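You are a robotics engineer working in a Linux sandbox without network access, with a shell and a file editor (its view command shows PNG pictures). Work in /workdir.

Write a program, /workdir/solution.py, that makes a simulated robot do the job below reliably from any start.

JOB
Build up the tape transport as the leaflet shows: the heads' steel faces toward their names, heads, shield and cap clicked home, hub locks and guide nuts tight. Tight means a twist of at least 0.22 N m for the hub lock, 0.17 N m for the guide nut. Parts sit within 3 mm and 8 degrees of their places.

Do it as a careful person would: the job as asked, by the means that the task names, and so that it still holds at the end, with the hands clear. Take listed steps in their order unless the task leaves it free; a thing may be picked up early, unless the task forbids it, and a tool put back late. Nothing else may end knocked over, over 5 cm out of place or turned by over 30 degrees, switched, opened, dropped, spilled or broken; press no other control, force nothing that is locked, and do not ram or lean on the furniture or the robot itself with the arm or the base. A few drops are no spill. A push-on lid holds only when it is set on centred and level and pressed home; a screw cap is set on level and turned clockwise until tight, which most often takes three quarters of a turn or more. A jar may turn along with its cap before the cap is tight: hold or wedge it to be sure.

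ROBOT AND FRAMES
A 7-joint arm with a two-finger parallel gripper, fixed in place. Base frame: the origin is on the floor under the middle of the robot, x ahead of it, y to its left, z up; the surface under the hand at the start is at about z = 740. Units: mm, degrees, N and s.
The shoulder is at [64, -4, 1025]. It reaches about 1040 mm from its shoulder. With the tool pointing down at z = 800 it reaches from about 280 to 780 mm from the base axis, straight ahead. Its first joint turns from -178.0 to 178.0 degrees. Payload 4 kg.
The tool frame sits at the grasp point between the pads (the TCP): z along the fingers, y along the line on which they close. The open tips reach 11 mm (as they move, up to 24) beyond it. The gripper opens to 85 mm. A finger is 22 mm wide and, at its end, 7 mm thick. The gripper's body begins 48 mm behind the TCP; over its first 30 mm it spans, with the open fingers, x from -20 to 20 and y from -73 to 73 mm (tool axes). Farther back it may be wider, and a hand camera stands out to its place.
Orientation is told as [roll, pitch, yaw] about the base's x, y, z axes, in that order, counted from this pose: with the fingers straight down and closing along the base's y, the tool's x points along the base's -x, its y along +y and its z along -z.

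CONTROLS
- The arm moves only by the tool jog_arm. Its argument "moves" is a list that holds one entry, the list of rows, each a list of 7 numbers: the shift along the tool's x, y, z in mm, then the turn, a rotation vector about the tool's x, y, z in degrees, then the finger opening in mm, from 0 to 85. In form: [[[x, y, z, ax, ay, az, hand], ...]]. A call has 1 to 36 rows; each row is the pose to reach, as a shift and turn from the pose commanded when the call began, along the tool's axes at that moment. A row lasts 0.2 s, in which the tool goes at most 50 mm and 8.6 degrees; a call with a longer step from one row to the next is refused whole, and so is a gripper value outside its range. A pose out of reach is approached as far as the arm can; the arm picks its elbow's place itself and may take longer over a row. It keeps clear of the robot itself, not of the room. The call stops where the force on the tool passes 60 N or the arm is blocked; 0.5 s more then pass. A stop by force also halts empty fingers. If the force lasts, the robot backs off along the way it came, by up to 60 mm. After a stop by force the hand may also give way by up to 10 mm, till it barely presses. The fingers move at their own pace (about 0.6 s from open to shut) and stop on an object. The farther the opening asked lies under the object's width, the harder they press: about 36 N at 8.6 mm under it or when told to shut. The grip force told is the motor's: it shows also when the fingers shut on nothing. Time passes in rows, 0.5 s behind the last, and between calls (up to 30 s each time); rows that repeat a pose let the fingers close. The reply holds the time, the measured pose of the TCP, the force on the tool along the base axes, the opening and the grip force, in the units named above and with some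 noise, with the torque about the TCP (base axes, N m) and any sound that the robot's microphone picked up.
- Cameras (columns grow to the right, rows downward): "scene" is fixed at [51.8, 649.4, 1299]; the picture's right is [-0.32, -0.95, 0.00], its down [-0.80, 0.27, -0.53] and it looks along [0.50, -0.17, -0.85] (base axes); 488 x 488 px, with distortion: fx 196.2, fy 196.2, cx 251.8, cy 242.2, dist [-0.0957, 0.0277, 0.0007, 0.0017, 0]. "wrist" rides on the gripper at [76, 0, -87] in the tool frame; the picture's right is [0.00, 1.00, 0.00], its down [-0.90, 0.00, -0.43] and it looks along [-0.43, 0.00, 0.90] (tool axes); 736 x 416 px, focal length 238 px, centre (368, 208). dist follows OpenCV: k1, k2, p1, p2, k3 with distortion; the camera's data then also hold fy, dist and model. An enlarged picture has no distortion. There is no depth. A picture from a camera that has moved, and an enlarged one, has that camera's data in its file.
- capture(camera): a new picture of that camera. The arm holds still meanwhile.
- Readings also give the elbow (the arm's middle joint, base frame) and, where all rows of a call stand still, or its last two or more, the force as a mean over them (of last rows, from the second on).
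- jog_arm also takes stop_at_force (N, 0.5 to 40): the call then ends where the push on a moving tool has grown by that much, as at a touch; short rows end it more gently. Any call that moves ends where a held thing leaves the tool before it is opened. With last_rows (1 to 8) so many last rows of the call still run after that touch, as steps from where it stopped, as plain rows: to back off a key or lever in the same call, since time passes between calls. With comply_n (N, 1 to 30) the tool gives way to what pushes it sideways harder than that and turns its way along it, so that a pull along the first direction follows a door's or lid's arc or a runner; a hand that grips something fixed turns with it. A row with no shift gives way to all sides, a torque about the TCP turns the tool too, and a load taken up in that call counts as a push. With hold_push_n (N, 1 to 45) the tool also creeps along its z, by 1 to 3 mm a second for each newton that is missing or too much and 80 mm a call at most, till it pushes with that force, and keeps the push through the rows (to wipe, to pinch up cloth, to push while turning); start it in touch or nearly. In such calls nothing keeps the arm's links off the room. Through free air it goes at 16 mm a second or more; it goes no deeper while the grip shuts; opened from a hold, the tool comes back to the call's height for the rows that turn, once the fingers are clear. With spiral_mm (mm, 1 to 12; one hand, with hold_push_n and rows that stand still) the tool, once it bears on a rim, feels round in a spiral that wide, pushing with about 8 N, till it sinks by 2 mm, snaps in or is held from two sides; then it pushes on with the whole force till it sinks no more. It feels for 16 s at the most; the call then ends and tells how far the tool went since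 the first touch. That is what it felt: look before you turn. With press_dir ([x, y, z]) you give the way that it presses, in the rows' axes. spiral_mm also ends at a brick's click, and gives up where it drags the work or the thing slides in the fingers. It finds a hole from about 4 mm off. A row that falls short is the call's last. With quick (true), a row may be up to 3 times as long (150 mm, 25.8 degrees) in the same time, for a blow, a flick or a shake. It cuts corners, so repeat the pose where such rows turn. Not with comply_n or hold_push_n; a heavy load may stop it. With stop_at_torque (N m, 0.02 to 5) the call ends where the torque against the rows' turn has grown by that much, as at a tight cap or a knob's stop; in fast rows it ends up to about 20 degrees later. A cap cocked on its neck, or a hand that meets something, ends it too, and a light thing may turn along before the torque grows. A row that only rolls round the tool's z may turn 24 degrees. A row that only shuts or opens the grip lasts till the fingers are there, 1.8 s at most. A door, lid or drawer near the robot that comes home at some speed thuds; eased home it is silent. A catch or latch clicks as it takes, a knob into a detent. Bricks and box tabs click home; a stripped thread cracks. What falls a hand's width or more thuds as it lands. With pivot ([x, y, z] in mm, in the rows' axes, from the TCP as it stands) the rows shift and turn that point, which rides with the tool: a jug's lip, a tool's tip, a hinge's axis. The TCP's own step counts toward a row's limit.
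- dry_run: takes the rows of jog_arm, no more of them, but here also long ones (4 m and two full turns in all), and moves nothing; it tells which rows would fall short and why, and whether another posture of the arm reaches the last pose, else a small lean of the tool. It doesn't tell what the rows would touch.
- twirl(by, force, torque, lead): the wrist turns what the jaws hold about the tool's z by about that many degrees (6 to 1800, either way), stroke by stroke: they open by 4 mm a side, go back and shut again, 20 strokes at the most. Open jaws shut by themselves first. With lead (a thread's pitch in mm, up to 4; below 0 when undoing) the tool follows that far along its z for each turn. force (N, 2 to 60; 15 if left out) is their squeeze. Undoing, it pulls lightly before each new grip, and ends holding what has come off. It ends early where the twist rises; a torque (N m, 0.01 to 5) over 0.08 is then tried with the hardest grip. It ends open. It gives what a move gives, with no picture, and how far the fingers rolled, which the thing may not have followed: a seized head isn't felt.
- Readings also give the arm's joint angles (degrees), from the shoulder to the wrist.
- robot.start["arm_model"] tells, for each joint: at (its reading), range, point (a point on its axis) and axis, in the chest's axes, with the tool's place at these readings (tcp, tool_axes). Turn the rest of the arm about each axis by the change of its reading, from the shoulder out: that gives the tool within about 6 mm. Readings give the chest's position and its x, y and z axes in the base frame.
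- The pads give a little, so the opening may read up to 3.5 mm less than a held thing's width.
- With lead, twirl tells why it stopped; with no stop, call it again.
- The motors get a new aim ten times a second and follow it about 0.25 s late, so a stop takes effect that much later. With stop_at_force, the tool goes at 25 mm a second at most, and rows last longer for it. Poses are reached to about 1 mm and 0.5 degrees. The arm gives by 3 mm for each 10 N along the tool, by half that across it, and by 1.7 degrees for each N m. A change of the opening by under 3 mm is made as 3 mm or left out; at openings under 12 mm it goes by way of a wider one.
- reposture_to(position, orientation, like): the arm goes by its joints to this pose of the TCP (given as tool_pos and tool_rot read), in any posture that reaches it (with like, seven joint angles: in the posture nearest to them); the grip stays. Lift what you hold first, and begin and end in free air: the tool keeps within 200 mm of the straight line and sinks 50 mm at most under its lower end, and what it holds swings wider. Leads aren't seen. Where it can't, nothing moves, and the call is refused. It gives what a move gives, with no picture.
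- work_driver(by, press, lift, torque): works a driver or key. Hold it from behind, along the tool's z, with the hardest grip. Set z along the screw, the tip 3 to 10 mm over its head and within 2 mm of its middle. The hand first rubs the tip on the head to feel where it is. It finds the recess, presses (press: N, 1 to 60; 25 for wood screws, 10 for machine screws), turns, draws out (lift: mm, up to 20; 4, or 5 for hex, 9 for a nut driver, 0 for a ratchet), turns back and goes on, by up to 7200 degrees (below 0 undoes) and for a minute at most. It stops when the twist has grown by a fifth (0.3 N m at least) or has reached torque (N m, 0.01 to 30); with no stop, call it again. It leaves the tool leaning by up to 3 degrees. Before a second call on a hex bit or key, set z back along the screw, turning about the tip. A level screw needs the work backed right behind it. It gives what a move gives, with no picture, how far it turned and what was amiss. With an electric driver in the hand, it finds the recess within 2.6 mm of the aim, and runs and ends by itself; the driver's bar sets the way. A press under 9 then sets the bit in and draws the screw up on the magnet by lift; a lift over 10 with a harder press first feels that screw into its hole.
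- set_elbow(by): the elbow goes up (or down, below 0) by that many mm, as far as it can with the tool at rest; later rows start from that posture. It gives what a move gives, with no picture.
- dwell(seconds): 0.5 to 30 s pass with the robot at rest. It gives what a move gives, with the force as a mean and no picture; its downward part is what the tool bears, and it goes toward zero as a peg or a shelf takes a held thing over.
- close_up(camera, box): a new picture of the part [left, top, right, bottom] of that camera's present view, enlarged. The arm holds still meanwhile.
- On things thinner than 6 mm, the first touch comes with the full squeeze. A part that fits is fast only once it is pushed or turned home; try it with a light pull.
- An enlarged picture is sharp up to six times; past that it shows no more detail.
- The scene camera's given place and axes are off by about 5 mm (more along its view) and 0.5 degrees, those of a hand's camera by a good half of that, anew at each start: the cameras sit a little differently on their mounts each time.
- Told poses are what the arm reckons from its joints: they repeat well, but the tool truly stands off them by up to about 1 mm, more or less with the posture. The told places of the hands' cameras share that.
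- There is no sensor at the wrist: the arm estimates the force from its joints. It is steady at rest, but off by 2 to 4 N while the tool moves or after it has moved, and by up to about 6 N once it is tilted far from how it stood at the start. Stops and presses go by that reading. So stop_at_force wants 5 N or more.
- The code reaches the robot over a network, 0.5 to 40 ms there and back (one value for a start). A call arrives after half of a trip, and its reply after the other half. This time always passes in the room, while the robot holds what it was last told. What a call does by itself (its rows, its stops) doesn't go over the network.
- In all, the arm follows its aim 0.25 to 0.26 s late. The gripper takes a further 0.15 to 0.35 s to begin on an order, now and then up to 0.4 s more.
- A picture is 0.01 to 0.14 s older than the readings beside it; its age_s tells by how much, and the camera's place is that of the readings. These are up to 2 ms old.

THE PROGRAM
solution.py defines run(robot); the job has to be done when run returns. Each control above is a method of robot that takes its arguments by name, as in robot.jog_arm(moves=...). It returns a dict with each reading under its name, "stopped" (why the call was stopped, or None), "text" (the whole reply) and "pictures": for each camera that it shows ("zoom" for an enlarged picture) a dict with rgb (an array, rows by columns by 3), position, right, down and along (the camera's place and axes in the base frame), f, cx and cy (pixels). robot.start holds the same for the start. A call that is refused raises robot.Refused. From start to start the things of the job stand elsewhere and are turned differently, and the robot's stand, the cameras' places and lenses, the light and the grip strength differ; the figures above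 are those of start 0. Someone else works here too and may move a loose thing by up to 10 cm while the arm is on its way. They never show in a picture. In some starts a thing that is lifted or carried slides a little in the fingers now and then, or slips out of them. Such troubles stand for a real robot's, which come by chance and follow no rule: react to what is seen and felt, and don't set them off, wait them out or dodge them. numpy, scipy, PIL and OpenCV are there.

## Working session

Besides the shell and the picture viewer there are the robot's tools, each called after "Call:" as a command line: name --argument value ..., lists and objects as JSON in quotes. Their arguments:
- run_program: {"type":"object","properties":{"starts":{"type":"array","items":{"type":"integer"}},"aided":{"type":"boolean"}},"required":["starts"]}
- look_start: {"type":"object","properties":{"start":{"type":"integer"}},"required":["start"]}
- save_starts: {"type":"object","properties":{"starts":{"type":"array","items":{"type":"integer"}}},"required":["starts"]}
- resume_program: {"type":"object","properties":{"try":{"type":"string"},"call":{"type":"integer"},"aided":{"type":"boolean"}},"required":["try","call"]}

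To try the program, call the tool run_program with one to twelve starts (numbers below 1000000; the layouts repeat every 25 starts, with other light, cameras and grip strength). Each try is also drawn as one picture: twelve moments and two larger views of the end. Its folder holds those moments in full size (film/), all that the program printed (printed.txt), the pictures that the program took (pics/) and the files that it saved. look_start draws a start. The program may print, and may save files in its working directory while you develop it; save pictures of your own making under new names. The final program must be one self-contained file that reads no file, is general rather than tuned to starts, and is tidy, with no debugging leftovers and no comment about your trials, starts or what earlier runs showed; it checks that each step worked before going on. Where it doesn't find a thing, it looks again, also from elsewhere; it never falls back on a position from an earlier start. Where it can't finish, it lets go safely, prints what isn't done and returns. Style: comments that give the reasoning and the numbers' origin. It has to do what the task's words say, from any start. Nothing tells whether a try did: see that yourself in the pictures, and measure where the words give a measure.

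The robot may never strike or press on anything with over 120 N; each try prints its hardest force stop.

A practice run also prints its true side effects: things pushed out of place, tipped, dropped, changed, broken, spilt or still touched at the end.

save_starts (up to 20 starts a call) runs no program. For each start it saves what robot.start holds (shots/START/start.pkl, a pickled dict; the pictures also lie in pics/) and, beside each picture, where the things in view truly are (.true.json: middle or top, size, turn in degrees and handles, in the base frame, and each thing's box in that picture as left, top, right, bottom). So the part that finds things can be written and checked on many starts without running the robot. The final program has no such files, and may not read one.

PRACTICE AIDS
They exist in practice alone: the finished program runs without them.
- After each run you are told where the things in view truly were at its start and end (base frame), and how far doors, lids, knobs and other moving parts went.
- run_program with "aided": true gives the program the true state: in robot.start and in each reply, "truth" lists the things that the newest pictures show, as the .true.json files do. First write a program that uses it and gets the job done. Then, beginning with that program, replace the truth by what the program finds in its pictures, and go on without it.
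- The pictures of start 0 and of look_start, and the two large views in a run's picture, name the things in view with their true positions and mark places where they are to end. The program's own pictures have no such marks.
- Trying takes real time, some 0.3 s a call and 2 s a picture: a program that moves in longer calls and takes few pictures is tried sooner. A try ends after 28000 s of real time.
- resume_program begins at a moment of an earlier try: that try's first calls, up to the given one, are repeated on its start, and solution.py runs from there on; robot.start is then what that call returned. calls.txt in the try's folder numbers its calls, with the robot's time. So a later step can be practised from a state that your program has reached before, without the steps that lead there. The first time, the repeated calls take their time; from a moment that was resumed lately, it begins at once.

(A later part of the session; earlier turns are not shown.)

```bash
cd /workdir; cat dev/p6_world.py dev/p7_look.py dev/p8_plan.py
```

```text
class Thing:
    """A thing whose pose is known. `seat` is set while it sits on one, `fast` once it is clicked in or tight."""

    def __init__(self, kind, pose, score=1.0):
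        self.kind, self.shape, self.pose, self.score = kind, kind.shape, pose, score
        self.seat = self.cached = None
        self.fast = False

    @property
    def middle(self):
        return apply(self.pose, self.shape.middle)

    def heights(self):
        """The corner (x, y) and the heights of its top on a 1 mm grid."""
        if self.cached is None or np.abs(self.cached[0] - self.pose)[:3].max() > 1e-3:
            points = apply(self.pose, self.shape.points)
            low, high = np.floor(points.min(0) - 4).astype(int), np.ceil(points.max(0) + 4).astype(int)
            above = np.stack(np.mgrid[low[0]:high[0], low[1]:high[1], high[2]:high[2] + 1], -1)[:, :, 0]
            depth = self.shape.entry(apply(inv(self.pose), above), -self.pose[2, :3])
            self.cached = self.pose, low[:2], (high[2] - depth).astype(np.float32)
        return self.cached[1:]


class Relief:
    """The height of all that stands on the table, widened by a margin; the hand has to stay above it."""

    CORNER = np.array([-700, -1300])

    def __init__(self, things, margin=2):
        self.top = np.full((2100, 2600), TABLE_TOP, np.float32)
        for thing in things:
            corner, heights = thing.heights()
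            x, y = corner - self.CORNER
            patch = self.top[x:x + heights.shape[0], y:y + heights.shape[1]]
            np.maximum(patch, heights, out=patch)
        self.top = cv2.dilate(self.top, cv2.getStructuringElement(cv2.MORPH_ELLIPSE, (2 * margin + 1,) * 2))

    def height(self, points):
        x, y = np.moveaxis(np.rint(points[..., :2] - self.CORNER).astype(int), -1, 0)
        return self.top[x.clip(0, self.top.shape[0] - 1), y.clip(0, self.top.shape[1] - 1)]

    def clears(self, poses, points, gap):
        """For each pose, whether all points that ride with it lie at least `gap` above the relief."""
        left = np.arange(len(poses))
        for chunk in np.split(points, [150, 600]):
            placed = chunk @ poses[left, :3, :3].transpose(0, 2, 1) + poses[left, None, :3, 3]
            left = left[(placed[..., 2] - self.height(placed) >= gap).all(1)]
        return np.isin(np.arange(len(poses)), left)


def outward(point):
    return unit(np.asarray(point) * (1, 1, 0))


def hanging(ahead, lean=0.0, roll=0.0):
    """Tool axes with the fingers down and the camera on the side `ahead`, leaning that way and rolled."""
    return turn(np.cross(ahead, UP), lean) @ np.c_[ahead, np.cross(ahead, UP), -UP] @ turn(UP, roll)


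class Bench:
    """The arm, its camera and what is known of the things on the table."""

    def __init__(self, robot):
        self.robot, self.arm = robot, Arm(robot)
        self.lens = View(robot.start["pictures"]["wrist"])
        self.camera = inv(self.arm.pose) @ self.lens.told          # its told place in the tool frame
        self.mount, self.white = np.eye(4), np.ones(3)
        self.things = []
        self.held = self.hold = None                               # the thing in the hand, and its pose there
        self.deck = self.mat = self.leaflet = None
        self.mistaken = []                                         # finds that a close look did not bear out
        self.dropped = set()                                       # kinds that may have fallen onto the deck
        self.snags = []                                            # tool poses with which a part could not be taken

    def relief(self, without=None, margin=2):
        return Relief([thing for thing in self.things if thing is not without and thing is not self.held], margin)

    def covers(self, without=None):
        return [(thing.shape, thing.pose) for thing in self.things
                if thing not in (without, self.held, self.mat)]

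    def outline(self, opening):
        """Points on the hand at this opening, or on the hand and what it holds."""
        if self.held:
            return np.vstack([apply(self.hold, self.held.shape.points[::4]), hand_points(round(self.arm.width))])
        return hand_points(round(opening))

    def travel(self, T, opening=None, least_rise=0.0):
        """Goes to a pose by the lowest way that keeps the hand and what it holds clear of everything."""
        arm = self.arm
        opening = arm.opening if opening is None else min(opening, 85.0)
        points, relief = self.outline(max(arm.width, opening)), self.relief(margin=10)
        for retry in (False, True):
            if retry or arm.reply["joint angles"][5] < 0:
                arm.untangle()
            for rise, drop in sorted(itertools.product((0, 30, 70, 120, 200), repeat=2), key=sum):
                up, over, down = arm.route(T, max(rise, least_rise), drop)
                if relief.clears(np.array([up[-1], *over[::6], down[0]]), points, 14).all():
                    break
            if arm.follow(paced(up + over + down) + [T, T], opening):
                DEBUG('joints', arm)
                return arm.lift_elbow()
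            if arm.reply["stopped"]:
                raise Setback("the hand was stopped on its way", arm.pose[:3, 3])
        raise Setback("a pose was out of reach")

    def picture(self, point=None, half=None):
        """A picture from the wrist: the whole view, or enlarged to `half` mm to each side of a point."""
        if point is None:
            shot = self.robot.capture(camera="wrist")["pictures"]["wrist"]
        else:
            local = apply(inv(self.arm.pose @ self.camera @ self.mount), point)
            size = np.array(self.lens.rgb.shape[1::-1])
            side = size / size[0] * np.clip(half * self.lens.f / max(local[2], 1), size[0] / 12, size[0] / 2)
            middle = np.clip(local[:2] / max(local[2], 1) * self.lens.f + self.lens.centre, side, size - side)
            box = [round(v) for v in (*(middle - side), *(middle + side))]
            shot = self.robot.close_up(camera="wrist", box=box)["pictures"]["zoom"]
        view = View(shot, self.mount, self.white)
        # The camera's told place strays from the tool's by half a millimetre with the posture, and
        # moves go by the tool's. The picture's axes are told more finely, though.
        self.arm.pose = frame(view.told[:3, :3] @ self.camera[:3, :3].T, self.arm.pose[:3, 3])
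        view.told = self.arm.pose @ self.camera
        view.pose = view.told @ self.mount
        view.covers = [(hand_shape(round(self.arm.width)), self.arm.pose)]
        if self.held:
            view.covers.append((self.held.shape, self.arm.pose @ self.hold))
        return view

    def stance(self, R, point, distance):
        """The tool pose with axes R that has a point straight ahead of the camera."""
        return frame(R, point - R @ apply(self.camera, distance * UP))

    def overview(self, mat):
        """Pictures of the whole work area from 42 cm above it, at twice the camera's plain scale."""
        views = []
        for x, y, lean in ((-340, -70, 8), (-340, 60, 21), (0, 60, 21), (0, -70, 8), (360, -70, 8), (360, 60, 21)):
            R = hanging(mat[:3, 1], lean)
            eye = apply(mat, (x, y, 420))
            self.travel(frame(R, eye - R @ self.camera[:3, 3]), 85)
            ahead = self.arm.pose @ self.camera
            views.append(self.picture(apply(ahead, (0.1 * x, -120, 420)), 325))
            if (x, y) == (0, 60):
                wide = self.picture()
        return views, wide

    def survey(self):
        """Finds the fixed things, and with the deck as a target, how the camera sits on the hand."""
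        mat = find_mat(View(self.robot.capture(camera="scene")["pictures"]["scene"]))
        views, wide = self.overview(mat)
        table = apply(mat, [(x, y, TABLE_TOP - MAT_TOP) for x in (*range(-560, -460, 10), *range(460, 560, 10))
                            for y in range(-120, 200, 10)]).reshape(20, -1, 3)
        greys = np.vstack([view.plan(view.rgb, table)[view.sees(table)] for view in views]) + 1.0
        self.white = np.median(greys / greys.mean(1, keepdims=True), 0)
        for view in views:
            view.white = self.white
        score, deck = identify(DECK, views, mat[:3, 3], 120, count=3)
        if score < 0.3:
            raise Setback("the deck was not found")
        self.deck, self.mat = Thing(DECK, deck), Thing(MAT, mat)
        self.leaflet = Thing(LEAFLET, find_leaflet([wide], mat, [(DECK.shape, deck)]))
        self.things = [self.mat, self.deck, self.leaflet]
        close = []
        for lean, roll, distance in ((0, 140, 300), (25, 60, 220), (-12, 0, 240), (25, -60, 220), (0, -140, 300), (0, -70, 200)):
            tools = np.array([self.stance(hanging(outward(deck[:3, 3]), lean + more, roll), deck[:3, 3], distance)
                              for more in (0, 10, -10, 20, -20)])
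            self.travel(tools[np.argmin(self.arm.kin.strain(tools) + (0, 0.3, 0.3, 0.8, 0.8))])
            close.append(self.picture(deck[:3, 3], 200))
        deck, mount = fit_mount(DECK.shape, deck, views + close, self.mount, (8, 6, 4, 3, 2, 1.2))
        height = DECK_TOP - (MAT_TOP - TABLE_TOP) / 2 * (angle(deck[:3, 2], UP) > 0.7)      # tilted: two feet off the mat
        self.deck.pose, self.mount = fit_mount(DECK.shape, deck, views + close, mount, (1.2, 0.8, 0.5), height)
        for view in views:
            view.pose = view.told @ self.mount
        self.mat.pose = fit_pose(MAT.shape, mat, views, (24, 16, 10, 6, 4, 2, 1.5), self.covers(),
                                 (mat, mat, (30, 30, 0.01, 1e-5, 1e-5, 0.1)))
        DEBUG('survey', self, views, close, wide)
        if edge_support(DECK.shape, self.deck.pose, close) < 0.4:
            raise Setback("the pictures of the deck did not agree")
        self.take_stock(views)

    def ground(self, points):
        """The points, set down on the deck, the mat or the table."""
        z = np.full(points.shape[:-1], TABLE_TOP)
        for thing in (self.mat, self.deck):
            local = apply(inv(thing.pose), np.concatenate([points[..., :2], z[..., None]], -1))
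            z = np.where((np.abs(local[..., :2]) < thing.shape.boxes[0, [1, 3]]).all(-1), z - local[..., 2], z)
        return np.concatenate([points[..., :2], z[..., None]], -1)

    def rested(self, shape, pose, doubt=4):
        """A pose freed of the errors in lean (degrees) and height (mm) that the pictures leave."""
        flat = unit(np.where(np.abs(pose[2, :3]) < math.radians(doubt), 0, pose[2, :3]))
        R = swing(pose[:3, :3] @ flat, UP) @ pose[:3, :3]
        pose = frame(R, apply(pose, shape.middle) - R @ shape.middle)
        points = apply(pose, shape.points)
        gap = (points[:, 2] - self.ground(points)[:, 2]).min() - 0.2
        return shift(z=-gap) @ pose if gap < doubt else pose

    def overlaps(self, kind, pose, without=None):
        """Whether a thing in this pose would share room with a known one."""
        def sunk(shape, T, other, U):
            return (other.distance(apply(inv(U) @ T, shape.skin[:, :3])) < -1.0).mean() > 0.12

        for shape, T in self.covers(without):
            if np.linalg.norm(T[:3, 3] - pose[:3, 3]) < 2 * (shape.size + kind.shape.size):
                if sunk(kind.shape, pose, shape, T) or sunk(shape, T, kind.shape, pose):
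                    return True
        posts = np.c_[DECK.shape.rounds[:, :2], DECK.shape.rounds[:, 3] + 3]
        return kind.shape.distance(apply(inv(pose) @ self.deck.pose, posts)).min() < -2

    def lacking(self, kind):
        return STOCK[kind] - sum(thing.kind is kind for thing in self.things)

    def take_stock(self, views):
        """Looks in these pictures for the things whose places are not known: large ones first, doubtful ones last."""
        grid = self.ground(apply(self.mat.pose, level_grid((10, 50, 0), Chart.CELL, 290, 126)))
        doubtful = []
        for on_deck, kinds in ((False, STOCK), (True, self.dropped)):
            if not any(map(self.lacking, kinds)):
                continue
            chart = Chart(views, grid + 8 * UP, (grid[..., 2] > MAT_TOP + 10) == on_deck)
            for kind in filter(self.lacking, kinds):
                for spot in chart.spots(kind, self.lacking(kind) + 5, self.covers()):
                    score, pose = identify(kind, views, self.ground(spot), max(12, 0.3 * kind.shape.size), self.covers(), 3)
                    DEBUG('cand', kind, (score, pose))
                    thing = Thing(kind, self.rested(kind.shape, pose), score)
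                    if apply(inv(self.mat.pose), thing.middle)[1] < TABLE_FRONT or self.overlaps(kind, pose):
                        continue
                    if all(other.kind is not kind or np.linalg.norm(other.middle - thing.middle) > 15 or score > 1.2 * other.score
                           for other in self.mistaken):
                        (self.things if score > kind.sure and not on_deck else doubtful).append(thing)
                    if not self.lacking(kind):
                        break
        for thing in sorted(doubtful, key=lambda thing: thing.kind.sure - thing.score):
            if thing.score > 0.5 * thing.kind.sure and self.lacking(thing.kind) and not self.overlaps(thing.kind, thing.pose):
                self.things.append(thing)


# Costs in planning. A lean of 35 degrees in taking, or of 25 in putting down, counts 1.
REGRASP = 3.0         # putting a part down and taking it anew
RIGHTING = 5.0        # the least that it takes to turn a lying part upright: a lean of 45 degrees at both ends


def lean_of(tools):
    return np.degrees(np.arccos(np.clip(-tools[..., 2, 2], -1, 1)))


class Goal:
    """Poses in which a part may be put down, with a cost each; `seats` is None for the bare mat."""

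    def __init__(self, poses, costs=0.0, seats=None):
        self.poses, self.costs = np.array(poses).reshape(-1, 4, 4), costs
        self.seats = seats or [None] * len(self.poses)


class Planner(Bench):
    """Chooses how to take a part so that it can also be put where it has to go."""

    def base_of(self, seat):
        return next(thing for thing in self.things if thing.kind is seat.base)

    def seat_pose(self, seat):
        return self.base_of(seat).pose @ seat.pose

    def seat_goal(self, seats):
        """A part that may slide the last bit can be let go a little early where the fingers lack room."""
        options = [(self.seat_pose(seat) @ shift(z=early) @ alike, 0.25 * early, seat) for seat in seats
                   for alike in seat.kind.alike if alike[2, 2] > 0
                   for early in ((0,) if seat.torque or seat.depth < 12 else (0, 3, 7))]
        poses, costs, seats = zip(*options) if options else ((), (), ())
        return Goal(poses, np.array(costs), seats)

    def free_spots(self, thing):
        """The most open places on the mat that the hand reaches from straight above, with a cost each."""
        cell = 4.0
        grid = apply(self.mat.pose, level_grid(0, cell, 106, 36))
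        free = np.pad(self.relief(thing).height(grid) < MAT_TOP + 1, 1)
        room = cv2.distanceTransform(free.astype(np.uint8), cv2.DIST_L2, 5)[1:-1, 1:-1] * cell - thing.shape.size
        radius = np.hypot(grid[..., 0], grid[..., 1])
        cost = ((60 - room).clip(0) / 30) ** 2 + (np.abs(radius - 590) / 130) ** 4 + np.linalg.norm(grid - thing.middle, axis=2) / 700
        cost[(room < 3) | (radius > 760)] = np.inf
        spots = []
        while len(spots) < 8 and np.isfinite(cost.min()):
            spots.append((grid.reshape(-1, 3)[cost.argmin()], cost.min()))
            cost[np.linalg.norm(grid - spots[-1][0], axis=2) < 45] = np.inf
        return spots

    def mat_goal(self, thing, turns):
        poses, costs = [], []
        for (spot, cost), R in itertools.product(self.free_spots(thing), turns):
            poses.append(frame(R, spot - R @ thing.shape.middle * (1, 1, 0) - (thing.shape.points @ R[2]).min() * UP))
            costs.append(cost)
        return Goal(poses, np.array(costs))

    def upright_goal(self, thing):
        """A head stands only in a free slot of the rack, any other part on the mat."""
        if thing.kind not in HEADS:
            return self.mat_goal(thing, spins(UP, np.arange(0, 360, 15)))
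        slots = [Seat(thing.kind, xy, 10, 17, base=RACK, yaw=yaw) for xy in SLOTS for yaw in (0, 180) if not self.lacking(RACK)]
        relief, footprint = self.relief(thing), thing.shape.points * (1.3, 1.3, 0)
        return self.seat_goal([slot for slot in slots if relief.clears(self.seat_pose(slot)[None], footprint, -2)[0]])

    def lying_goal(self, thing, seat):
        """On its side on the mat; each pose also bears the cost of righting the part from there."""
        sides = [turn(X, 90) @ turn(UP, spin) for spin in range(0, 360, 90)]
        goal = self.mat_goal(thing, spun(sides, 20))
        relief, onward = self.relief(thing), np.full(len(goal.poses), 30.0)
        after = [(0.0, self.seat_goal([seat])), (REGRASP, self.upright_goal(thing))]
        for (thickness, grasps, costs), (detour, then) in itertools.product(grasp_families(thing.kind), after):
            if np.isfinite(self.placing(then, grasps[0])).any():
                taking = self.effort(goal.poses @ grasps[0], 35)
                for grasp, cost in zip(grasps[::2], costs[::2]):
                    put = self.landing(relief, then, grasp, thickness, 20) if (taking + detour + cost < onward).any() else None
                    if put is not None:
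                        total = taking + detour + cost + put[0]
                        better = np.flatnonzero(total < onward)
                        better = better[relief.clears(goal.poses[better] @ grasp, hand_points(round(thickness + 15)), 2)]
                        onward[better] = total[better]
        goal.costs = goal.costs + np.where(onward < 30, onward - RIGHTING, np.inf)
        return goal

    def goals(self, thing, seat):
        """The seat, and places where the part can be taken anew, each with the least cost of that detour."""
        yield 0.0, lambda: self.seat_goal([seat])
        yield REGRASP, lambda: self.upright_goal(thing)
        if thing.shape.size < 30:
            yield REGRASP + RIGHTING, lambda: self.lying_goal(thing, seat)

    def effort(self, tools, easy_lean):
        """A cost for tool poses at the work: it grows with their lean and as the closing line leaves the level."""
        lean, skew = lean_of(tools), np.degrees(np.arcsin(np.abs(tools[:, 2, 1]).clip(0, 1)))
        cost = np.where((lean > 68) | (skew > 42), np.inf, (lean / easy_lean) ** 2 + (skew / 15) ** 2)
        for T in self.snags:
            cost += 6 * (np.linalg.norm(tools[:, :3, 3] - T[:3, 3], axis=1) < 25) * (np.abs(tools[:, :3, 1] @ T[:3, 1]) > 0.9)
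        able = np.isfinite(cost)
        if able.any():
            cost[able] += self.arm.kin.strain(tools[able])
        return cost

    def cheapest(self, relief, tools, costs, widths, limit=np.inf):
        """The number of the cheapest pose that leaves the hand room at these openings, or None."""
        order = np.argsort(costs)[:np.sum(costs < limit)]
        for batch in np.split(order, [3, 12, 40]):
            for width in widths:
                batch = batch[relief.clears(tools[batch], hand_points(round(width)), 1.2)]
            if len(batch):
                return batch[0]
        return None

    def placing(self, goal, grasp):
        """The costs of a goal's poses for a part held with this grasp."""
        return goal.costs + self.effort(goal.poses @ grasp, 25)

    def landing(self, relief, goal, grasp, thickness, limit):
        """The best of a goal's poses for a part held with this grasp, as (cost, pose, seat), or None."""
        costs = self.placing(goal, grasp)
        j = self.cheapest(relief, goal.poses @ grasp, costs, (thickness + 7, thickness), limit)
        return None if j is None else (costs[j], goal.poses[j], goal.seats[j])

    def plan(self, thing, seat):
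        """The best way to move a part on: (its pose, grasp, thickness, opening) and (new pose, seat or None)."""
        relief, starts = self.relief(thing), thing.pose @ thing.kind.alike
        families = [(family, self.effort(starts @ family[1][0], 35)) for family in grasp_families(thing.kind)]
        best, found = 45.0, None
        for detour, make_goal in self.goals(thing, seat):
            if detour >= best:
                break
            goal = make_goal()
            ranked = [(taking.min(), self.placing(goal, family[1][0]).min(initial=np.inf), family, taking)
                      for family, taking in families if taking.min() < best]
            for least_take, least_put, (thickness, grasps, costs), taking in sorted(ranked, key=lambda item: item[0] + item[1]):
                for (grasp, cost), (play, tight) in itertools.product(zip(grasps, costs), ((15, 0.0), (7, 1.5))):
                    left = best - detour - cost - tight
                    if least_take + least_put < left:
                        i = self.cheapest(relief, starts @ grasp, taking, (thickness + play, thickness), left - least_put)
                        put = None if i is None else self.landing(relief, goal, grasp, thickness, left - taking[i])
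                        if put is not None:
                            best = best - left + taking[i] + put[0]
                            found = (starts[i], grasp, thickness, thickness + play), put[1:]
        DEBUG('plan', thing, best, found)
        if found is None:
            self.snags.append(frame(turn(X, 90), thing.middle))
            raise Setback(f"no way was found to take the {thing.kind.name}")
        return found
```

```bash
cd /workdir; cat dev/p9_work.py
```

```text
# What is known before a fit, as spreads along and about three axes (mm, radians). They are set about ten
# times tighter than the true doubt, as the many points of one edge don't err independently.
RESTING = (3, 3, 0.02, 0.002, 0.002, 0.05)             # on the ground: free to slide and turn there
STANDING = (0.3, 0.3, 0.03, 0.0002, 0.0002, 0.002)     # the deck or the rack, since it was last measured
SEATED = (0.3, 0.3, 1, 0.02, 0.02, 0.02)               # on a post: free to slide along it
GRIPPED = (1, 0.1, 0.02, 0.001, 0.01, 0.002)           # between the pads, in the tool's axes
SLID = (3, 0.1, 0.5, 0.001, 0.05, 0.002)               # the same, once it has slid there


class Finder(Planner):
    """Keeps track of the things: looks at them from close by, and searches for those that have moved."""

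    def loose(self, kind=None):
        return [thing for thing in self.things if thing.kind.grips and thing is not self.held
                and kind in (None, thing.kind) and not (thing.seat and thing.seat.base is DECK)]

    def look_around(self, point, half, without=None, distance=190, earlier=()):
        """Two enlarged pictures of a point, from directions well apart, also from those of earlier ones."""
        turns = [hanging(outward(point), lean, roll) for lean in (-15, 0, 15, 30, 45) for roll in range(-135, 136, 45)]
        tools = np.array([self.stance(R, point, distance + more) for more in (0, 80) for R in turns])
        eyes, rolls = (tools @ self.camera)[:, :3, 3], self.arm.kin.joints(tools)[:, 6]
        sights = unit(eyes - point)
        costs = self.arm.kin.strain(tools) + np.repeat((0, 1.5), len(turns)) + ((1 - sights[:, 2]) / 0.25) ** 2
        costs[~self.relief(margin=10).clears(tools, self.outline(85), 20)] = np.inf
        for shape, pose in self.covers(without):
            costs += 6 * shape.hides(apply(inv(pose), point), apply(inv(pose), eyes))
        views = []
        for _ in range(2):
            again = sum(10 * np.exp((sights @ unit(view.pose[:3, 3] - point) - 1) / 0.09) for view in (*earlier, *views))
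            best = np.argmin(costs + again + np.abs(rolls - self.arm.reply["joint angles"][6]) / 150)
            if np.isinf(costs[best]):
                raise Setback("a place could not be looked at")
            self.travel(tools[best], None if self.held else 85)
            views.append(self.picture(point, half))
        return views

    def review(self, views, without=None):
        """Corrects the poses of the loose things that two of these pictures show, and forgets those that are gone."""
        for thing in self.loose():
            covers, points = self.covers(thing), apply(thing.pose, thing.shape.points[::10])
            showing = [view for view in views if view.sees(points, covers).mean() > 0.8]
            if thing is not without and not thing.seat and len(showing) > 1:
                pose = settle(thing.shape, thing.pose, showing, covers, reach=4)
                score = judge(thing.kind, pose, showing, covers)
                DEBUG('review', thing.kind.name, round(score, 2), round(thing.score, 2), (pose - thing.pose)[:3, 3])
                if score > 0.8 * thing.kind.sure:
                    thing.pose = self.rested(thing.shape, pose)
                elif score < 0.4 * thing.kind.sure:
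                    self.things.remove(thing)

    def rank(self, thing, views):
        """The ways in which a part may lie at its place, as (score, pose), best first."""
        kind, shape, covers = thing.kind, thing.shape, self.covers(thing)
        free = [settle(shape, guess, views, covers) for guess in
                (thing.pose, *guesses(kind, views, self.ground(thing.middle), 16, covers, 4 if kind.round else 10))]
        ranked = [(0.85 * judge(kind, pose, views, covers), pose) for pose in free]
        for pose in [self.rested(shape, pose) for pose in free] + [self.rested(shape, pose, 15) for pose in free[:2]]:
            pose = fit_pose(shape, pose, views, (2, 1.2, 0.6), covers, (pose, np.eye(4), RESTING))
            ranked.append((judge(kind, pose, views, covers), pose))
        return sorted(ranked, key=lambda found: -found[0])

    def inspect(self, thing):
        """Finds a loose part's pose from close by, from more and more sides until no other pose comes near it."""
        kind, views = thing.kind, []
        for _ in range(3):
            views += self.look_around(thing.middle, thing.shape.size + 60, thing, earlier=views)
            self.review(views[-2:], thing)
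            (score, pose), *others = self.rank(thing, views)
            rival = max((other for other, T in others if min(apart(T, U)[1] for U in pose @ kind.alike) > 25), default=0)
            DEBUG('inspect', thing, score, pose, views, self, rival)
            if score < 0.5 * kind.sure or score > max(1.25 * rival, 0.85 * kind.sure):
                break
        if score < 0.7 * kind.sure:
            self.things.remove(thing)
            self.mistaken.append(thing)
            raise Setback(f"the {kind.name} is not where it was", thing.middle)
        thing.pose, thing.score = pose, score

    def search(self, place=None):
        """Looks for the things whose places are not known: round a place, or over the whole table."""
        views = self.overview(self.mat.pose)[0] if place is None else self.look_around(self.ground(place), 190, distance=300)
        self.review(views)
        self.take_stock(views)
        DEBUG('search', self, views)

    def choose(self, seat):
        """The loose part of the right kind that lies nearest to its seat; those that gave trouble come last."""
        ring = [(-250, 0), (250, 0), (0, -150), (0, 170), (-380, -120), (380, -120), (-420, 140), (420, 140), (-560, 0), (560, 0)]
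        for place in (None, *apply(self.mat.pose, [(x, y, 0) for x, y in ring])):
            if not self.loose(seat.kind) and (place is None or np.hypot(*place[:2]) < 1000):
                self.search(place)
        if not self.loose(seat.kind):
            self.mistaken.clear()
            raise Setback(f"no {seat.kind.name} was found")
        return min(self.loose(seat.kind), key=lambda thing: np.linalg.norm(thing.middle - self.seat_pose(seat)[:3, 3])
                   + 1000 * sum(np.linalg.norm(thing.middle - T[:3, 3]) < 45 for T in self.snags))

    def locate(self, base, views, guess=None):
        """Measures where the deck or the rack stands, and tells whether that worked; what sits on it goes along."""
        covers, guess = self.covers(base), base.pose if guess is None else guess
        pose = fit_pose(base.shape, guess, views, (3, 2, 1.2, 0.8, 0.5), covers, (guess, guess, STANDING))
        score = edge_support(base.shape, pose, views, covers, least=0.03)
        DEBUG('locate', base, score, pose, views, covers, self)
        if score > 0.4:
            for thing in self.things:
                if thing.seat and thing.seat.base is base.kind:
                    thing.pose = pose @ inv(base.pose) @ thing.pose
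            base.pose = pose
        return score > 0.4

    def find_again(self, base):
        """Looks for the deck or the rack from high above."""
        views = self.look_around(base.middle, base.shape.size + 80, base, distance=340)
        if not self.locate(base, views):
            _, guess = identify(base.kind, views, np.r_[base.middle[:2], MAT_TOP], 120, count=3)
            if not self.locate(base, views, guess):
                raise Setback(f"the {base.kind.name} was not found")

    def height_on(self, thing, seat):
        """How far above its seat the camera finds a part."""
        home, covers, found = self.seat_pose(seat), self.covers(thing), []
        views = self.look_around(thing.middle, 1.5 * thing.shape.size + 30, thing)
        for height in np.arange(0, seat.depth + 3, 3):
            guess = home @ shift(z=height)
            pose = fit_pose(thing.shape, guess, views, (2, 1.2, 0.7), covers, (guess, guess, SEATED))
            found.append((judge(thing.kind, pose, views, covers), pose))
        score, pose = max(found, key=lambda item: item[0])
        DEBUG('verify', thing, score, home, pose, views, self, [round(s, 2) for s, _ in found])
        x, y, height = apply(inv(home), pose[:3, 3])
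        if not thing.fast and (score < 0.6 * thing.kind.sure or math.hypot(x, y) > 3.5):
            self.things.remove(thing)
            self.dropped.add(thing.kind)
            raise Setback(f"the {thing.kind.name} is not on its seat", home[:3, 3])
        thing.pose = home @ shift(z=height * (height > 1.5))
        return height


class Fitter(Finder):
    """Takes the parts and fits them, and checks each step by camera and by feel."""

    thickness = 0.0        # the opening read with the part in the hand

    def slipped(self):
        return self.arm.width < self.thickness - 4

    def close_in(self, T, axis):
        """Friction leaves the tool about 0.4 mm beside its aim; where it is more, a nudge takes that out."""
        arm = self.arm
        if not arm.follow(line(arm.aim, T, 12) + [T]):
            raise Setback("the hand was stopped on its way down", T[:3, 3])
        for _ in range(3):
            miss = T[:3, 3] - arm.pose[:3, 3]
            if np.linalg.norm(np.cross(miss, axis)) < 0.5:
                break
            aim = frame(p=0.7 * miss) @ arm.aim
            arm.follow([along(axis, 2, aim), aim, aim])
        DEBUG('close', T, self)

    def descend(self, tool):
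        """Brings the open fingers down round a part, feeling for anything in their way."""
        arm = self.arm
        for force in (8, 12):          # the second try rules out a stop by the force reading's own drift
            if arm.pose[2, 3] < tool[2, 3] + 23 or arm.move(shift(z=22) @ tool, 10, stop_at_force=force):
                arm.move(frame(p=(tool - arm.pose)[:3, 3]) @ arm.aim, 2.5, stop_at_force=force)
            DEBUG('down', tool, self)
            if apart(arm.pose, tool)[0] < 2.5:
                return
        self.snags.append(tool)
        raise Setback("the fingers met something", tool[:3, 3])

    def pick(self, thing, start, grasp, thickness, opening):
        arm, covers, name = self.arm, self.covers(thing), thing.kind.name
        self.travel(shift(z=40) @ start @ grasp, opening)
        view = self.picture(thing.middle, 1.8 * thing.shape.size + 8)
        pose = fit_pose(thing.shape, start, [view], (2.5, 1.5, 0.9, 0.5), covers, (start, np.eye(4), RESTING))
        score = judge(thing.kind, pose, [view], covers)
        DEBUG('last', thing, score, start, pose, view, self)
        if score < 0.45 * thing.score or apart(pose, start)[0] > 3.5:
            self.snags.append(start @ grasp)
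            raise Setback(f"the {name} has moved")
        tool = frame(p=(pose - start)[:3, 3]) @ start @ grasp
        self.descend(tool)
        arm.grip(max(thickness - 9, 0))
        DEBUG('grip', thickness, self)
        if not -3.5 < arm.width - thickness < 2:
            arm.grip(opening)
            self.snags.append(tool)
            raise Setback(f"the {name} did not lie right between the fingers")
        x, _, z = apply(inv(arm.pose), tool[:3, 3])
        self.held, self.hold, self.thickness, thing.seat = thing, shift(x=x, z=z) @ inv(grasp), arm.width, None
        arm.clicked = False
        arm.move(shift(z=25) @ arm.aim, 6)

    def check_hold(self, view):
        """Measures how the part lies between the pads, which fix all but its slide and turn along them."""
        thing, tool, covers = self.held, self.arm.pose, self.covers()
        known, _ = tool @ self.hold, view.covers.pop()
        middle = frame(p=apply(self.hold, thing.shape.middle))

        def fitted(guess, spreads):
            pose = fit_pose(thing.shape, guess, [view], (2.5, 1.5, 0.9, 0.5), covers, (guess, tool, spreads))
            return edge_support(thing.shape, pose, [view], covers), pose

        score, pose = fitted(known, GRIPPED)
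        if score < 0.55 or apart(pose, known)[0] > 2.5:
            others = [fitted(tool @ middle @ frame(turn(Y, pitch), (x, 0, 0)) @ inv(middle) @ self.hold, SLID)
                      for x in range(-9, 10, 3) for pitch in (-24, -12, 0, 12, 24)]
            if thing.kind in HEADS:
                others.append(fitted(known @ frame(turn(UP, 180), (0, -2, 0)), GRIPPED))       # face and back mistaken
            score, pose = max([(score + 0.08, pose), *others], key=lambda found: found[0])
        DEBUG('hold', thing, score, known, pose, view, self)
        self.hold = inv(tool) @ pose
        view.covers.append((thing.shape, pose))

    def line_up(self, base, local, depth):
        """Brings the held part over its place on a base, measures both, and gives the tool's pose for that place."""
        arm = self.arm
        height = max(depth + 12, 62 - local[2, 3]) if base is self.deck else depth + 12       # the posts are 52 mm high
        for found in (base is self.mat, True):
            hover = along(base.pose[:3, 2], height, base.pose @ local @ inv(self.hold))
            if not self.slipped():
                self.travel(hover, least_rise=max(0, hover[2, 3] - arm.aim[2, 3]))
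            if self.slipped():
                raise Setback(f"the {self.held.kind.name} slipped out")
            view = self.picture(apply(arm.pose @ self.hold, self.held.shape.middle), 1.8 * self.held.shape.size + 10)
            self.check_hold(view)
            if base is self.mat or self.locate(base, [view, self.picture(apply(base.pose, local[:3, 3]), 190)]) or found:
                return base.pose @ local @ inv(self.hold)
            self.find_again(base)

    def put(self, pose, seat):
        """Lowers the held part to a pose on a seat or on the mat, and lets go."""
        arm, thing, base = self.arm, self.held, self.base_of(seat) if seat else self.mat
        local = inv(base.pose) @ pose
        depth = seat.mouth - local[2, 3] if seat else 0

        def left():
            return axis @ (arm.pose - tool)[:3, 3]

        for blind in (False, True, True):
            tool, axis = self.line_up(base, local, depth), base.pose[:3, 2]
            near = along(axis, depth + 4, tool)
            if apart(arm.pose, near)[1] > 30 or not self.relief(margin=0).clears(near[None], hand_points(round(arm.width)), 0)[0]:
                raise Setback(f"the {thing.kind.name} has turned in the fingers")
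            self.close_in(near, axis)
            for force in (7, 11):
                if left() > 1.5 and not self.slipped():
                    arm.move(along(axis, -left() - 1.5, arm.aim), 1.3, stop_at_force=force)
                    DEBUG('put', left(), tool, self)
            if blind and left() > depth - 4 and not self.slipped():
                arm.feel(-axis, 25 if seat.click else 8)
                DEBUG('put', left(), tool, self)
            if seat and seat.click and not self.slipped():
                arm.push(-axis, 36)        # push fits take up to 30 N
                DEBUG('put', left(), tool, self)
            if not seat and left() > 4:
                raise Setback("something lies on the chosen spot", pose[:3, 3])
            if not seat or arm.clicked or self.slipped() or left() < depth - 4:
                return self.let_go(seat)
        raise Setback(f"the {thing.kind.name} would not go onto its seat")

    def let_go(self, seat):
        arm, thing = self.arm, self.held
        thing.pose = self.seat_pose(seat) if seat else self.rested(thing.shape, arm.pose @ self.hold)
        thing.seat, thing.fast, self.held = seat, arm.clicked and seat is not None and seat.click, None
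        arm.grip(self.thickness + 8)
        arm.move(shift(z=30 + (seat.depth if seat else 0)) @ arm.aim, 10)

    def set_down(self):
        """Lays the held part on an open spot of the mat, the way it hangs in the hand."""
        thing = self.held
        goal = self.mat_goal(thing, spins(UP, range(0, 360, 30)) @ (self.arm.pose @ self.hold)[:3, :3])
        for gap in (0, 4, 10, 20):        # the fingertips may stand out below it
            put = self.landing(self.relief(thing), Goal(shift(z=gap) @ goal.poses, goal.costs), inv(self.hold), self.thickness, 99)
            if put is not None:
                return self.put(*put[1:])
        raise Setback(f"no spot was found for the {thing.kind.name}")

    def bring(self, seat):
        """Gets a part onto its seat, by way of the mat or the rack where it has to be taken anew."""
        for _ in range(4):
            thing = self.choose(seat)
            if thing.seat:
                self.height_on(thing, thing.seat)
            else:
                self.inspect(thing)
            taking, putting = self.plan(thing, seat)
            self.pick(thing, *taking)
            self.put(*putting)
            if thing.seat is seat:
                return thing
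        raise Setback(f"the {seat.kind.name} could not be turned the right way")

    def straddle(self, thing, seat, tips, opening):
        """Brings the fingertips to a height over a seat, with the tool along its post."""
        local = seat.pose @ shift(z=tips + reach_of(opening)) @ frame(spins(UP, range(0, 360, 15)) @ FLIP)
        tools = self.deck.pose @ local
        best = self.cheapest(self.relief(thing, margin=1), tools, self.effort(tools, 25), [opening])
        if best is None:
            raise Setback(f"there is no room for the hand at the {thing.kind.name}")
        self.travel(shift(z=35) @ tools[best], opening)
        self.locate(self.deck, [self.picture(thing.middle, 190)])
        self.descend(self.deck.pose @ local[best])

    def screw(self, thing, seat, height):
        """Turns a part down its thread until the twist rises; each call gives it two and a half turns."""
        self.straddle(thing, seat, height + 3.5, thing.kind.grips[0][3] + 12)
        for _ in range(3):
            stopped = self.arm.note(self.robot.twirl(by=1800, force=20, torque=seat.torque, lead=seat.pitch))["stopped"]
            DEBUG('screw', seat, self)
            if stopped:
                break
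        thing.fast = "torque" in (stopped or "")
        self.arm.move(shift(z=35) @ self.arm.aim, 10)

    def push_home(self, thing, seat, height):
        """Pushes on a part's top with the fingertips, to both sides of its post; tells whether it is home then."""
        arm, home, top = self.arm, self.seat_pose(seat), thing.shape.points[:, 2].max()
        self.straddle(thing, seat, height + top + 5, 12)
        arm.clicked = False
        arm.push(-home[:3, 2], 36 if seat.click else 12)
        left = apply(inv(home) @ arm.pose, reach_of(12) * UP)[2] - top
        DEBUG('pushed', left, self.arm.clicked)
        thing.fast = arm.clicked if seat.click else left < 1.5
        arm.move(shift(z=30 + seat.depth) @ arm.aim, 10)
        return thing.fast

    def fit(self, seat):
        """One step of the leaflet: done when the camera, the click or the twist says so."""
        thing = next((thing for thing in self.things if thing.seat is seat), None) or self.bring(seat)
        for _ in range(3):
            height = self.height_on(thing, seat)
            if seat.torque:
                if thing.fast and height < 2.5:
                    return
                self.screw(thing, seat, height)
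            elif thing.fast or (height < 1.5 and not seat.click) or self.push_home(thing, seat, height):
                return
        if not seat.torque:
            thing.seat = None          # it is taken off and put on anew
        raise Setback(f"the {thing.kind.name} did not go home")

    def recover(self, place):
        """Gets the hand free after a setback, and looks at the place where it happened."""
        arm = self.arm
        if self.held and self.slipped():
            thing, place = self.held, apply(arm.pose @ self.hold, self.held.shape.middle)
            seat = next(seat for seat in STEPS if not any(other.seat is seat for other in self.things))
            if seat.kind is thing.kind and np.hypot(*apply(inv(self.seat_pose(seat)), place)[:2]) < 8:
                return self.let_go(seat)         # it may have dropped onto its post
            self.things.remove(thing)
            self.dropped.add(thing.kind)
            self.held = None
        arm.move(arm.raised(arm.aim, 30), 10)
        if place is not None and self.deck:
            self.search(place)
        if self.held:
            self.set_down()

    def persist(self, step, *args):
        """Begins a step again after each setback, up to ten times; tells whether it got done."""
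        place = None
        for attempt in range(10):
            try:
                if attempt:
                    self.recover(place)
                step(*args)
                self.dropped.clear()
                DEBUG('done', self)
                return True
            except (Setback, self.robot.Refused) as trouble:
                print("Setback:", trouble)
                DEBUG('setback', trouble, self)
                place = getattr(trouble, "place", None)
        return False

    def withdraw(self):
        """Puts down whatever is still in the hand, and lifts the hand clear."""
        if self.held:
            self.persist(self.recover, None)
        self.arm.move(self.arm.raised(self.arm.aim, max(1020 - self.arm.aim[2, 3], 1)))


def run(robot):
    fitter, steps = Fitter(robot), list(STEPS)
    if fitter.persist(fitter.survey):
        while steps and fitter.persist(fitter.fit, steps[0]):
            steps.pop(0)
    fitter.withdraw()
    print("Not fitted: " + ", ".join(seat.kind.name for seat in steps) if steps else "All parts are fitted.")
```

```bash
cd /workdir; cat dev/lib0.py dev/dbg.py dev/e9.py dev/e10.py dev/mk.sh; head -c 3000 runs/040_start4/printed.txt
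```

```text
import glob,time,sys,os,pickle,json
for f in sorted(glob.glob('/workdir/dev/p[0-9]_*.py'))+['/workdir/dev/draw.py']: exec(compile(open(f).read(),f,'exec'))
np.set_printoptions(precision=2,suppress=True,linewidth=200)
def vec(T): return np.r_[T[:3,3],Rotation.from_matrix(T[:3,:3]).as_rotvec(degrees=True)]
def DEBUG(*a): pass
def unpack(d,mount,white,w=85):
    v=View(d,mount,white); v.covers=[(hand_shape(d.get('w',w)),d['hand'])]; return v
def bench(st):
    S=pickle.load(open(glob.glob(f'/workdir/runs/02[01]_start{st}/survey.pkl')[0],'rb'))
    class R: start=pickle.load(open(f'/workdir/shots/{st}/start.pkl','rb'))
    b=Bench(R); b.mount,b.white=S['mount'],S['white']
    b.deck,b.mat,b.leaflet=Thing(DECK,S['deck']),Thing(MAT,S['mat']),Thing(LEAFLET,S['leaflet']); b.things=[b.mat,b.deck,b.leaflet]
    return b,[unpack(d,b.mount,b.white) for d in S['views']],[unpack(d,b.mount,b.white) for d in S['close']]
def truth(st): return json.load(open(f'/workdir/shots/{st}/pics/000_scene.true.json'))['things']
def crop(V,t,half=45,n=130,cov=()):
    v=max(V,key=lambda v:v.sees(level_grid(t.middle,15,1),cov).sum()+0.1*unit(v.pose[:3,3]-t.middle)[2])
    c=v.project(t.middle); r=max(half,t.shape.size*1.1)*0.6*v.f/np.linalg.norm(v.pose[:3,3]-t.middle); k=n/2/r
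    im=draw(v,[(t.shape,t.pose)],k); im=cv2.getRectSubPix(im,(n,n),tuple(map(float,(c+.5)*k)))
    cv2.putText(im,f'{t.kind.name[:8]} {t.score:.2f}',(2,12),0,0.42,(0,255,255),1); return im
KINDS={k.name:k for k in (*STOCK,DECK,MAT,LEAFLET)}
def load(path):
    """a d###.pkl file -> (bench, views, data)"""
    D=pickle.load(open(path,'rb')); S=D['state']; folder=os.path.dirname(path)
    class R: start=pickle.load(open(folder+'/start.pkl','rb'))
    b=Fitter(R); b.mount,b.white=S['mount'],S['white']
    for name,pose,score,seat in S['things']:
        t=Thing(KINDS[name],pose,score); t.seat=None if seat is None else STEPS[seat]; b.things.append(t)
    b.mat,b.deck,b.leaflet=b.things[:3]
    if S['held'] is not None: b.held,b.hold=b.things[S['held']],S['hold']
    V=[]
    for d in D['views']:
        v=View(dict(d,rgb=cv2.imdecode(d['rgb'],1)),b.mount,b.white); v.covers=[(hand_shape(round(d['w'])),d['hand'])]; V.append(v)
    b.arm.pose=b.arm.aim=D['views'][-1]['hand']; b.arm.width=D['views'][-1]['w']
    return b,V,D
def near(b,D): return min((t for t in b.things if t.kind.name==D['kind']),key=lambda t:np.linalg.norm(t.pose[:3,3]-D['pose'][:3,3]))
def zoom(v,p,half,n=400,items=(),cov=()):
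    c=v.project(p); r=half*v.f/np.linalg.norm(v.pose[:3,3]-p); k=n/2/r
    return cv2.getRectSubPix(draw(v,items,k,cov),(n,n),tuple(map(float,(c+.5)*k)))


import pickle, time as _time, os
np.set_printoptions(precision=2,suppress=True,linewidth=200)
LOG=open('log.txt','a'); NCALL=[0]; NIM=[0]
def log(*a): print(*a,file=LOG,flush=True)
def vec(T): return np.r_[T[:3,3],Rotation.from_matrix(T[:3,:3]).as_rotvec(degrees=True)]
def pack(v): return dict(rgb=cv2.imencode('.png',v.rgb)[1],f=v.f,fy=v.fy,cx=v.centre[0],cy=v.centre[1],position=v.told[:3,3],right=v.told[:3,0],down=v.told[:3,1],along=v.told[:3,2],hand=v.covers[0][1],w=v.covers[0][0].boxes[1,2]*2)
def draw(view,items,covers=()):
    im=view.rgb[:,:,::-1].copy()
    for shape,pose in items:
        f=match_edges(shape,pose,view,0.9,covers)
        if f is None: continue
        px=view.project(f[0]); q=f[3]*np.exp(-(f[2]/np.maximum(0.6*f[4],1))**2)
        for p,c in zip(px,q): cv2.circle(im,(int(p[0]*8),int(p[1]*8)),10,(0,255,0) if c>0.35 else (255,0,255),-1,cv2.LINE_AA,3)
    return im
def shot(tag,views,items,covers=(),**data):
    NIM[0]+=1; name=f'd{NIM[0]:03d}_{tag}'
    cv2.imwrite(name+'.jpg',np.hstack([cv2.resize(draw(v,items,covers),(736,416)) for v in views]))
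    pickle.dump(dict(views=[pack(v) for v in views],**data),open(name+'.pkl','wb'))
    return name
def state(b):
    return dict(mount=b.mount,white=b.white,things=[(t.kind.name,t.pose,t.score,STEPS.index(t.seat) if t.seat in STEPS else None) for t in b.things],held=b.things.index(b.held) if b.held in b.things else None,hold=b.hold,thickness=getattr(b,'thickness',None),aim=b.arm.aim,opening=b.arm.opening)
def brief(b):
    r=b.arm.reply; return f"t={r['time']:.0f} call={NCALL[0]} F={np.array(r['force'])} w={r['grip_width']} {(r['stopped'] or '')[:75]}"
def extra(r):
    return ' | '.join(l for l in r['text'].split('\n') if not any(l.startswith(k) for k in ('time','tool_','force','torque','grip','joint','elbow','chest','mean','stopped')))[:400]
def DEBUG(tag,*a):
    if tag=='survey':
        b,views,close,wide=a; log('deck',vec(b.deck.pose),'mount',vec(b.mount),f'{edge_support(DECK.shape,b.deck.pose,close):.2f}',brief(b))
        shot('survey',views,[(DECK.shape,b.deck.pose)],state=state(b))
    elif tag=='plan':
        th,best,found=a
        if found: (s,g,t,o),(p,seat)=found; log('  plan',f'c={best:.1f} lean {lean_of(s@g):.0f}/{lean_of(p@g):.0f} t={t} open={o}','to',seat.base.name if seat else 'mat','hold',vec(inv(g)))
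    elif tag=='inspect':
        th,score,pose,views,b,rival=a; log(th.kind.name,'inspect',len(views),f'{score:.2f} rival {rival:.2f} (was {th.score:.2f})',vec(pose)[:3],'moved',(apply(pose,th.shape.middle)-th.middle),'up',pose[2,:3],shot('inspect',views,[(th.shape,pose)],state=state(b),kind=th.kind.name,pose=pose),brief(b))
    elif tag=='last':
        th,score,start,pose,view,b=a; log('  last',f'{score:.2f}/{edge_support(th.shape,pose,[view],b.covers(th)):.2f}',(pose-start)[:3,3],shot('last',[view],[(th.shape,pose)],state=state(b),kind=th.kind.name,pose=pose,known=start))
    elif tag=='down':
        tool,b=a; log('  down',vec(inv(tool)@b.arm.pose),brief(b))
    elif tag=='grip':
        t,b=a; log('  grip',t,brief(b),b.arm.reply['gripper_force'])
    elif tag=='close':
        T,b=a; log('  close',(b.arm.pose-T)[:3,3],vec(inv(T)@b.arm.pose)[3:])
    elif tag=='hold':
        th,score,known,pose,view,b=a; t=b.arm.pose; log('  hold',f'{score:.2f}',(pose-known)[:3,3]@t[:3,:3],Rotation.from_matrix(pose[:3,:3]@known[:3,:3].T).as_rotvec(degrees=True)@t[:3,:3],shot('hold',[view],[(th.shape,pose)],state=state(b),kind=th.kind.name,pose=pose,known=known),brief(b))
    elif tag=='locate':
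        base,score,pose,views,covers,b=a; log('  locate',f'{score:.2f}',vec(inv(base.pose)@pose),shot('locate',views,[(base.shape,pose)],covers,state=state(b),pose=pose))
    elif tag=='put':
        left,tool,b=a; log('  put left',f'{left:.1f}',(b.arm.pose-tool)[:3,3],brief(b),extra(b.arm.reply))
    elif tag=='screw':
        seat,b=a; log('  '+tag,vec(inv(b.seat_pose(seat))@b.arm.pose)[:3],brief(b),extra(b.arm.reply))
    elif tag=='push':
        arm,=a; log('  push',(arm.aim-arm.pose)[:3,3],arm.reply['force'],arm.clicked,arm.width)
    elif tag=='joints':
        arm,=a; q=arm.kin.joints(arm.pose[None])[0]
        if np.abs(q-arm.reply['joint angles']).max()>45 or arm.reply['joint angles'][5]<15 or apart(arm.pose,arm.aim)[0]>4: log('  JOINTS',q,arm.reply['joint angles'],apart(arm.pose,arm.aim))
    elif tag=='setback':
        e,b=a; log('SETBACK',e,brief(b),b.arm.pose[:3,3],extra(b.arm.reply))
    elif tag=='search':
        b,views=a; log('  search; lacking',{k.name:b.lacking(k) for k in STOCK if b.lacking(k)},shot('search',views,[(t.shape,t.pose) for t in b.loose()],state=state(b)))
    elif tag=='verify':
        th,score,home,pose,views,b,all=a; log('  verify',f'{score:.2f}',vec(inv(home)@pose),np.array(all),shot('verify',views,[(th.shape,pose)],b.covers(th),state=state(b),kind=th.kind.name,pose=pose,known=home))
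    elif tag=='done':
        b,=a; log('  DONE',brief(b),b.arm.reply['gripper_force'],_time.strftime('%H:%M:%S'),{k.name:b.lacking(k) for k in STOCK if b.lacking(k)}); pickle.dump(state(b),open(f'state{NCALL[0]}.pkl','wb'))
    elif tag!='cand': log('  '+tag,*a)
class Counted:
    def __init__(self,robot): self.r=robot; self.start=robot.start; self.Refused=robot.Refused
    def __getattr__(self,name):
        def call(**k):
            NCALL[0]+=1; return getattr(self.r,name)(**k)
        return call
def restore(robot,folder,call):
    call=int(call)
    st=int(folder.split('start')[1]); S=pickle.load(open(f'/workdir/runs/{folder}/state{call}.pkl','rb'))
    R=Counted(robot); now=robot.start; R.start=pickle.load(open(f'/workdir/runs/{folder}/start.pkl','rb')); NCALL[0]=call
    pickle.dump(R.start,open('start.pkl','wb'))
    b=Fitter(R); b.mount,b.white=S['mount'],S['white']; K={k.name:k for k in (*STOCK,DECK,MAT,LEAFLET)}
    for name,pose,score,seat in S['things']:
        t=Thing(K[name],pose,score); t.seat=None if seat is None else STEPS[seat]; b.things.append(t)
    b.mat,b.deck,b.leaflet=b.things[:3]; b.arm.note(now,S['aim']); b.arm.opening=S['opening']
    return b
def fresh(robot):
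    pickle.dump(robot.start,open('start.pkl','wb')); return Fitter(Counted(robot))
real_run=run
def run(robot):
    pickle.dump(robot.start,open('start.pkl','wb')); real_run(Counted(robot))
real_run=run; real_fit=Fitter.fit
def quick_fit(self,seat):
    if not seat.torque: return real_fit(self,seat)
    thing=next((t for t in self.things if t.seat is seat),None) or self.bring(seat); self.height_on(thing,seat)
Fitter.fit=quick_fit
def run(robot):
    pickle.dump(robot.start,open('start.pkl','wb')); real_run(Counted(robot))
cd /workdir; cat dev/p[0-9]_*.py dev/dbg.py dev/$1.py > solution.py; python3 -m py_compile solution.py
Setback: no record head was found
Setback: no record head was found
Setback: no record head was found
Setback: no record head was found
Setback: no record head was found
Setback: no record head was found
Setback: no record head was found
Setback: no record head was found
Setback: no record head was found
Setback: no record head was found
Not fitted: record head, play head, shield, guide flange, guide flange, guide sleeve, guide sleeve, guide flange, guide flange, guide nut, guide nut, pinch roller, cap
```

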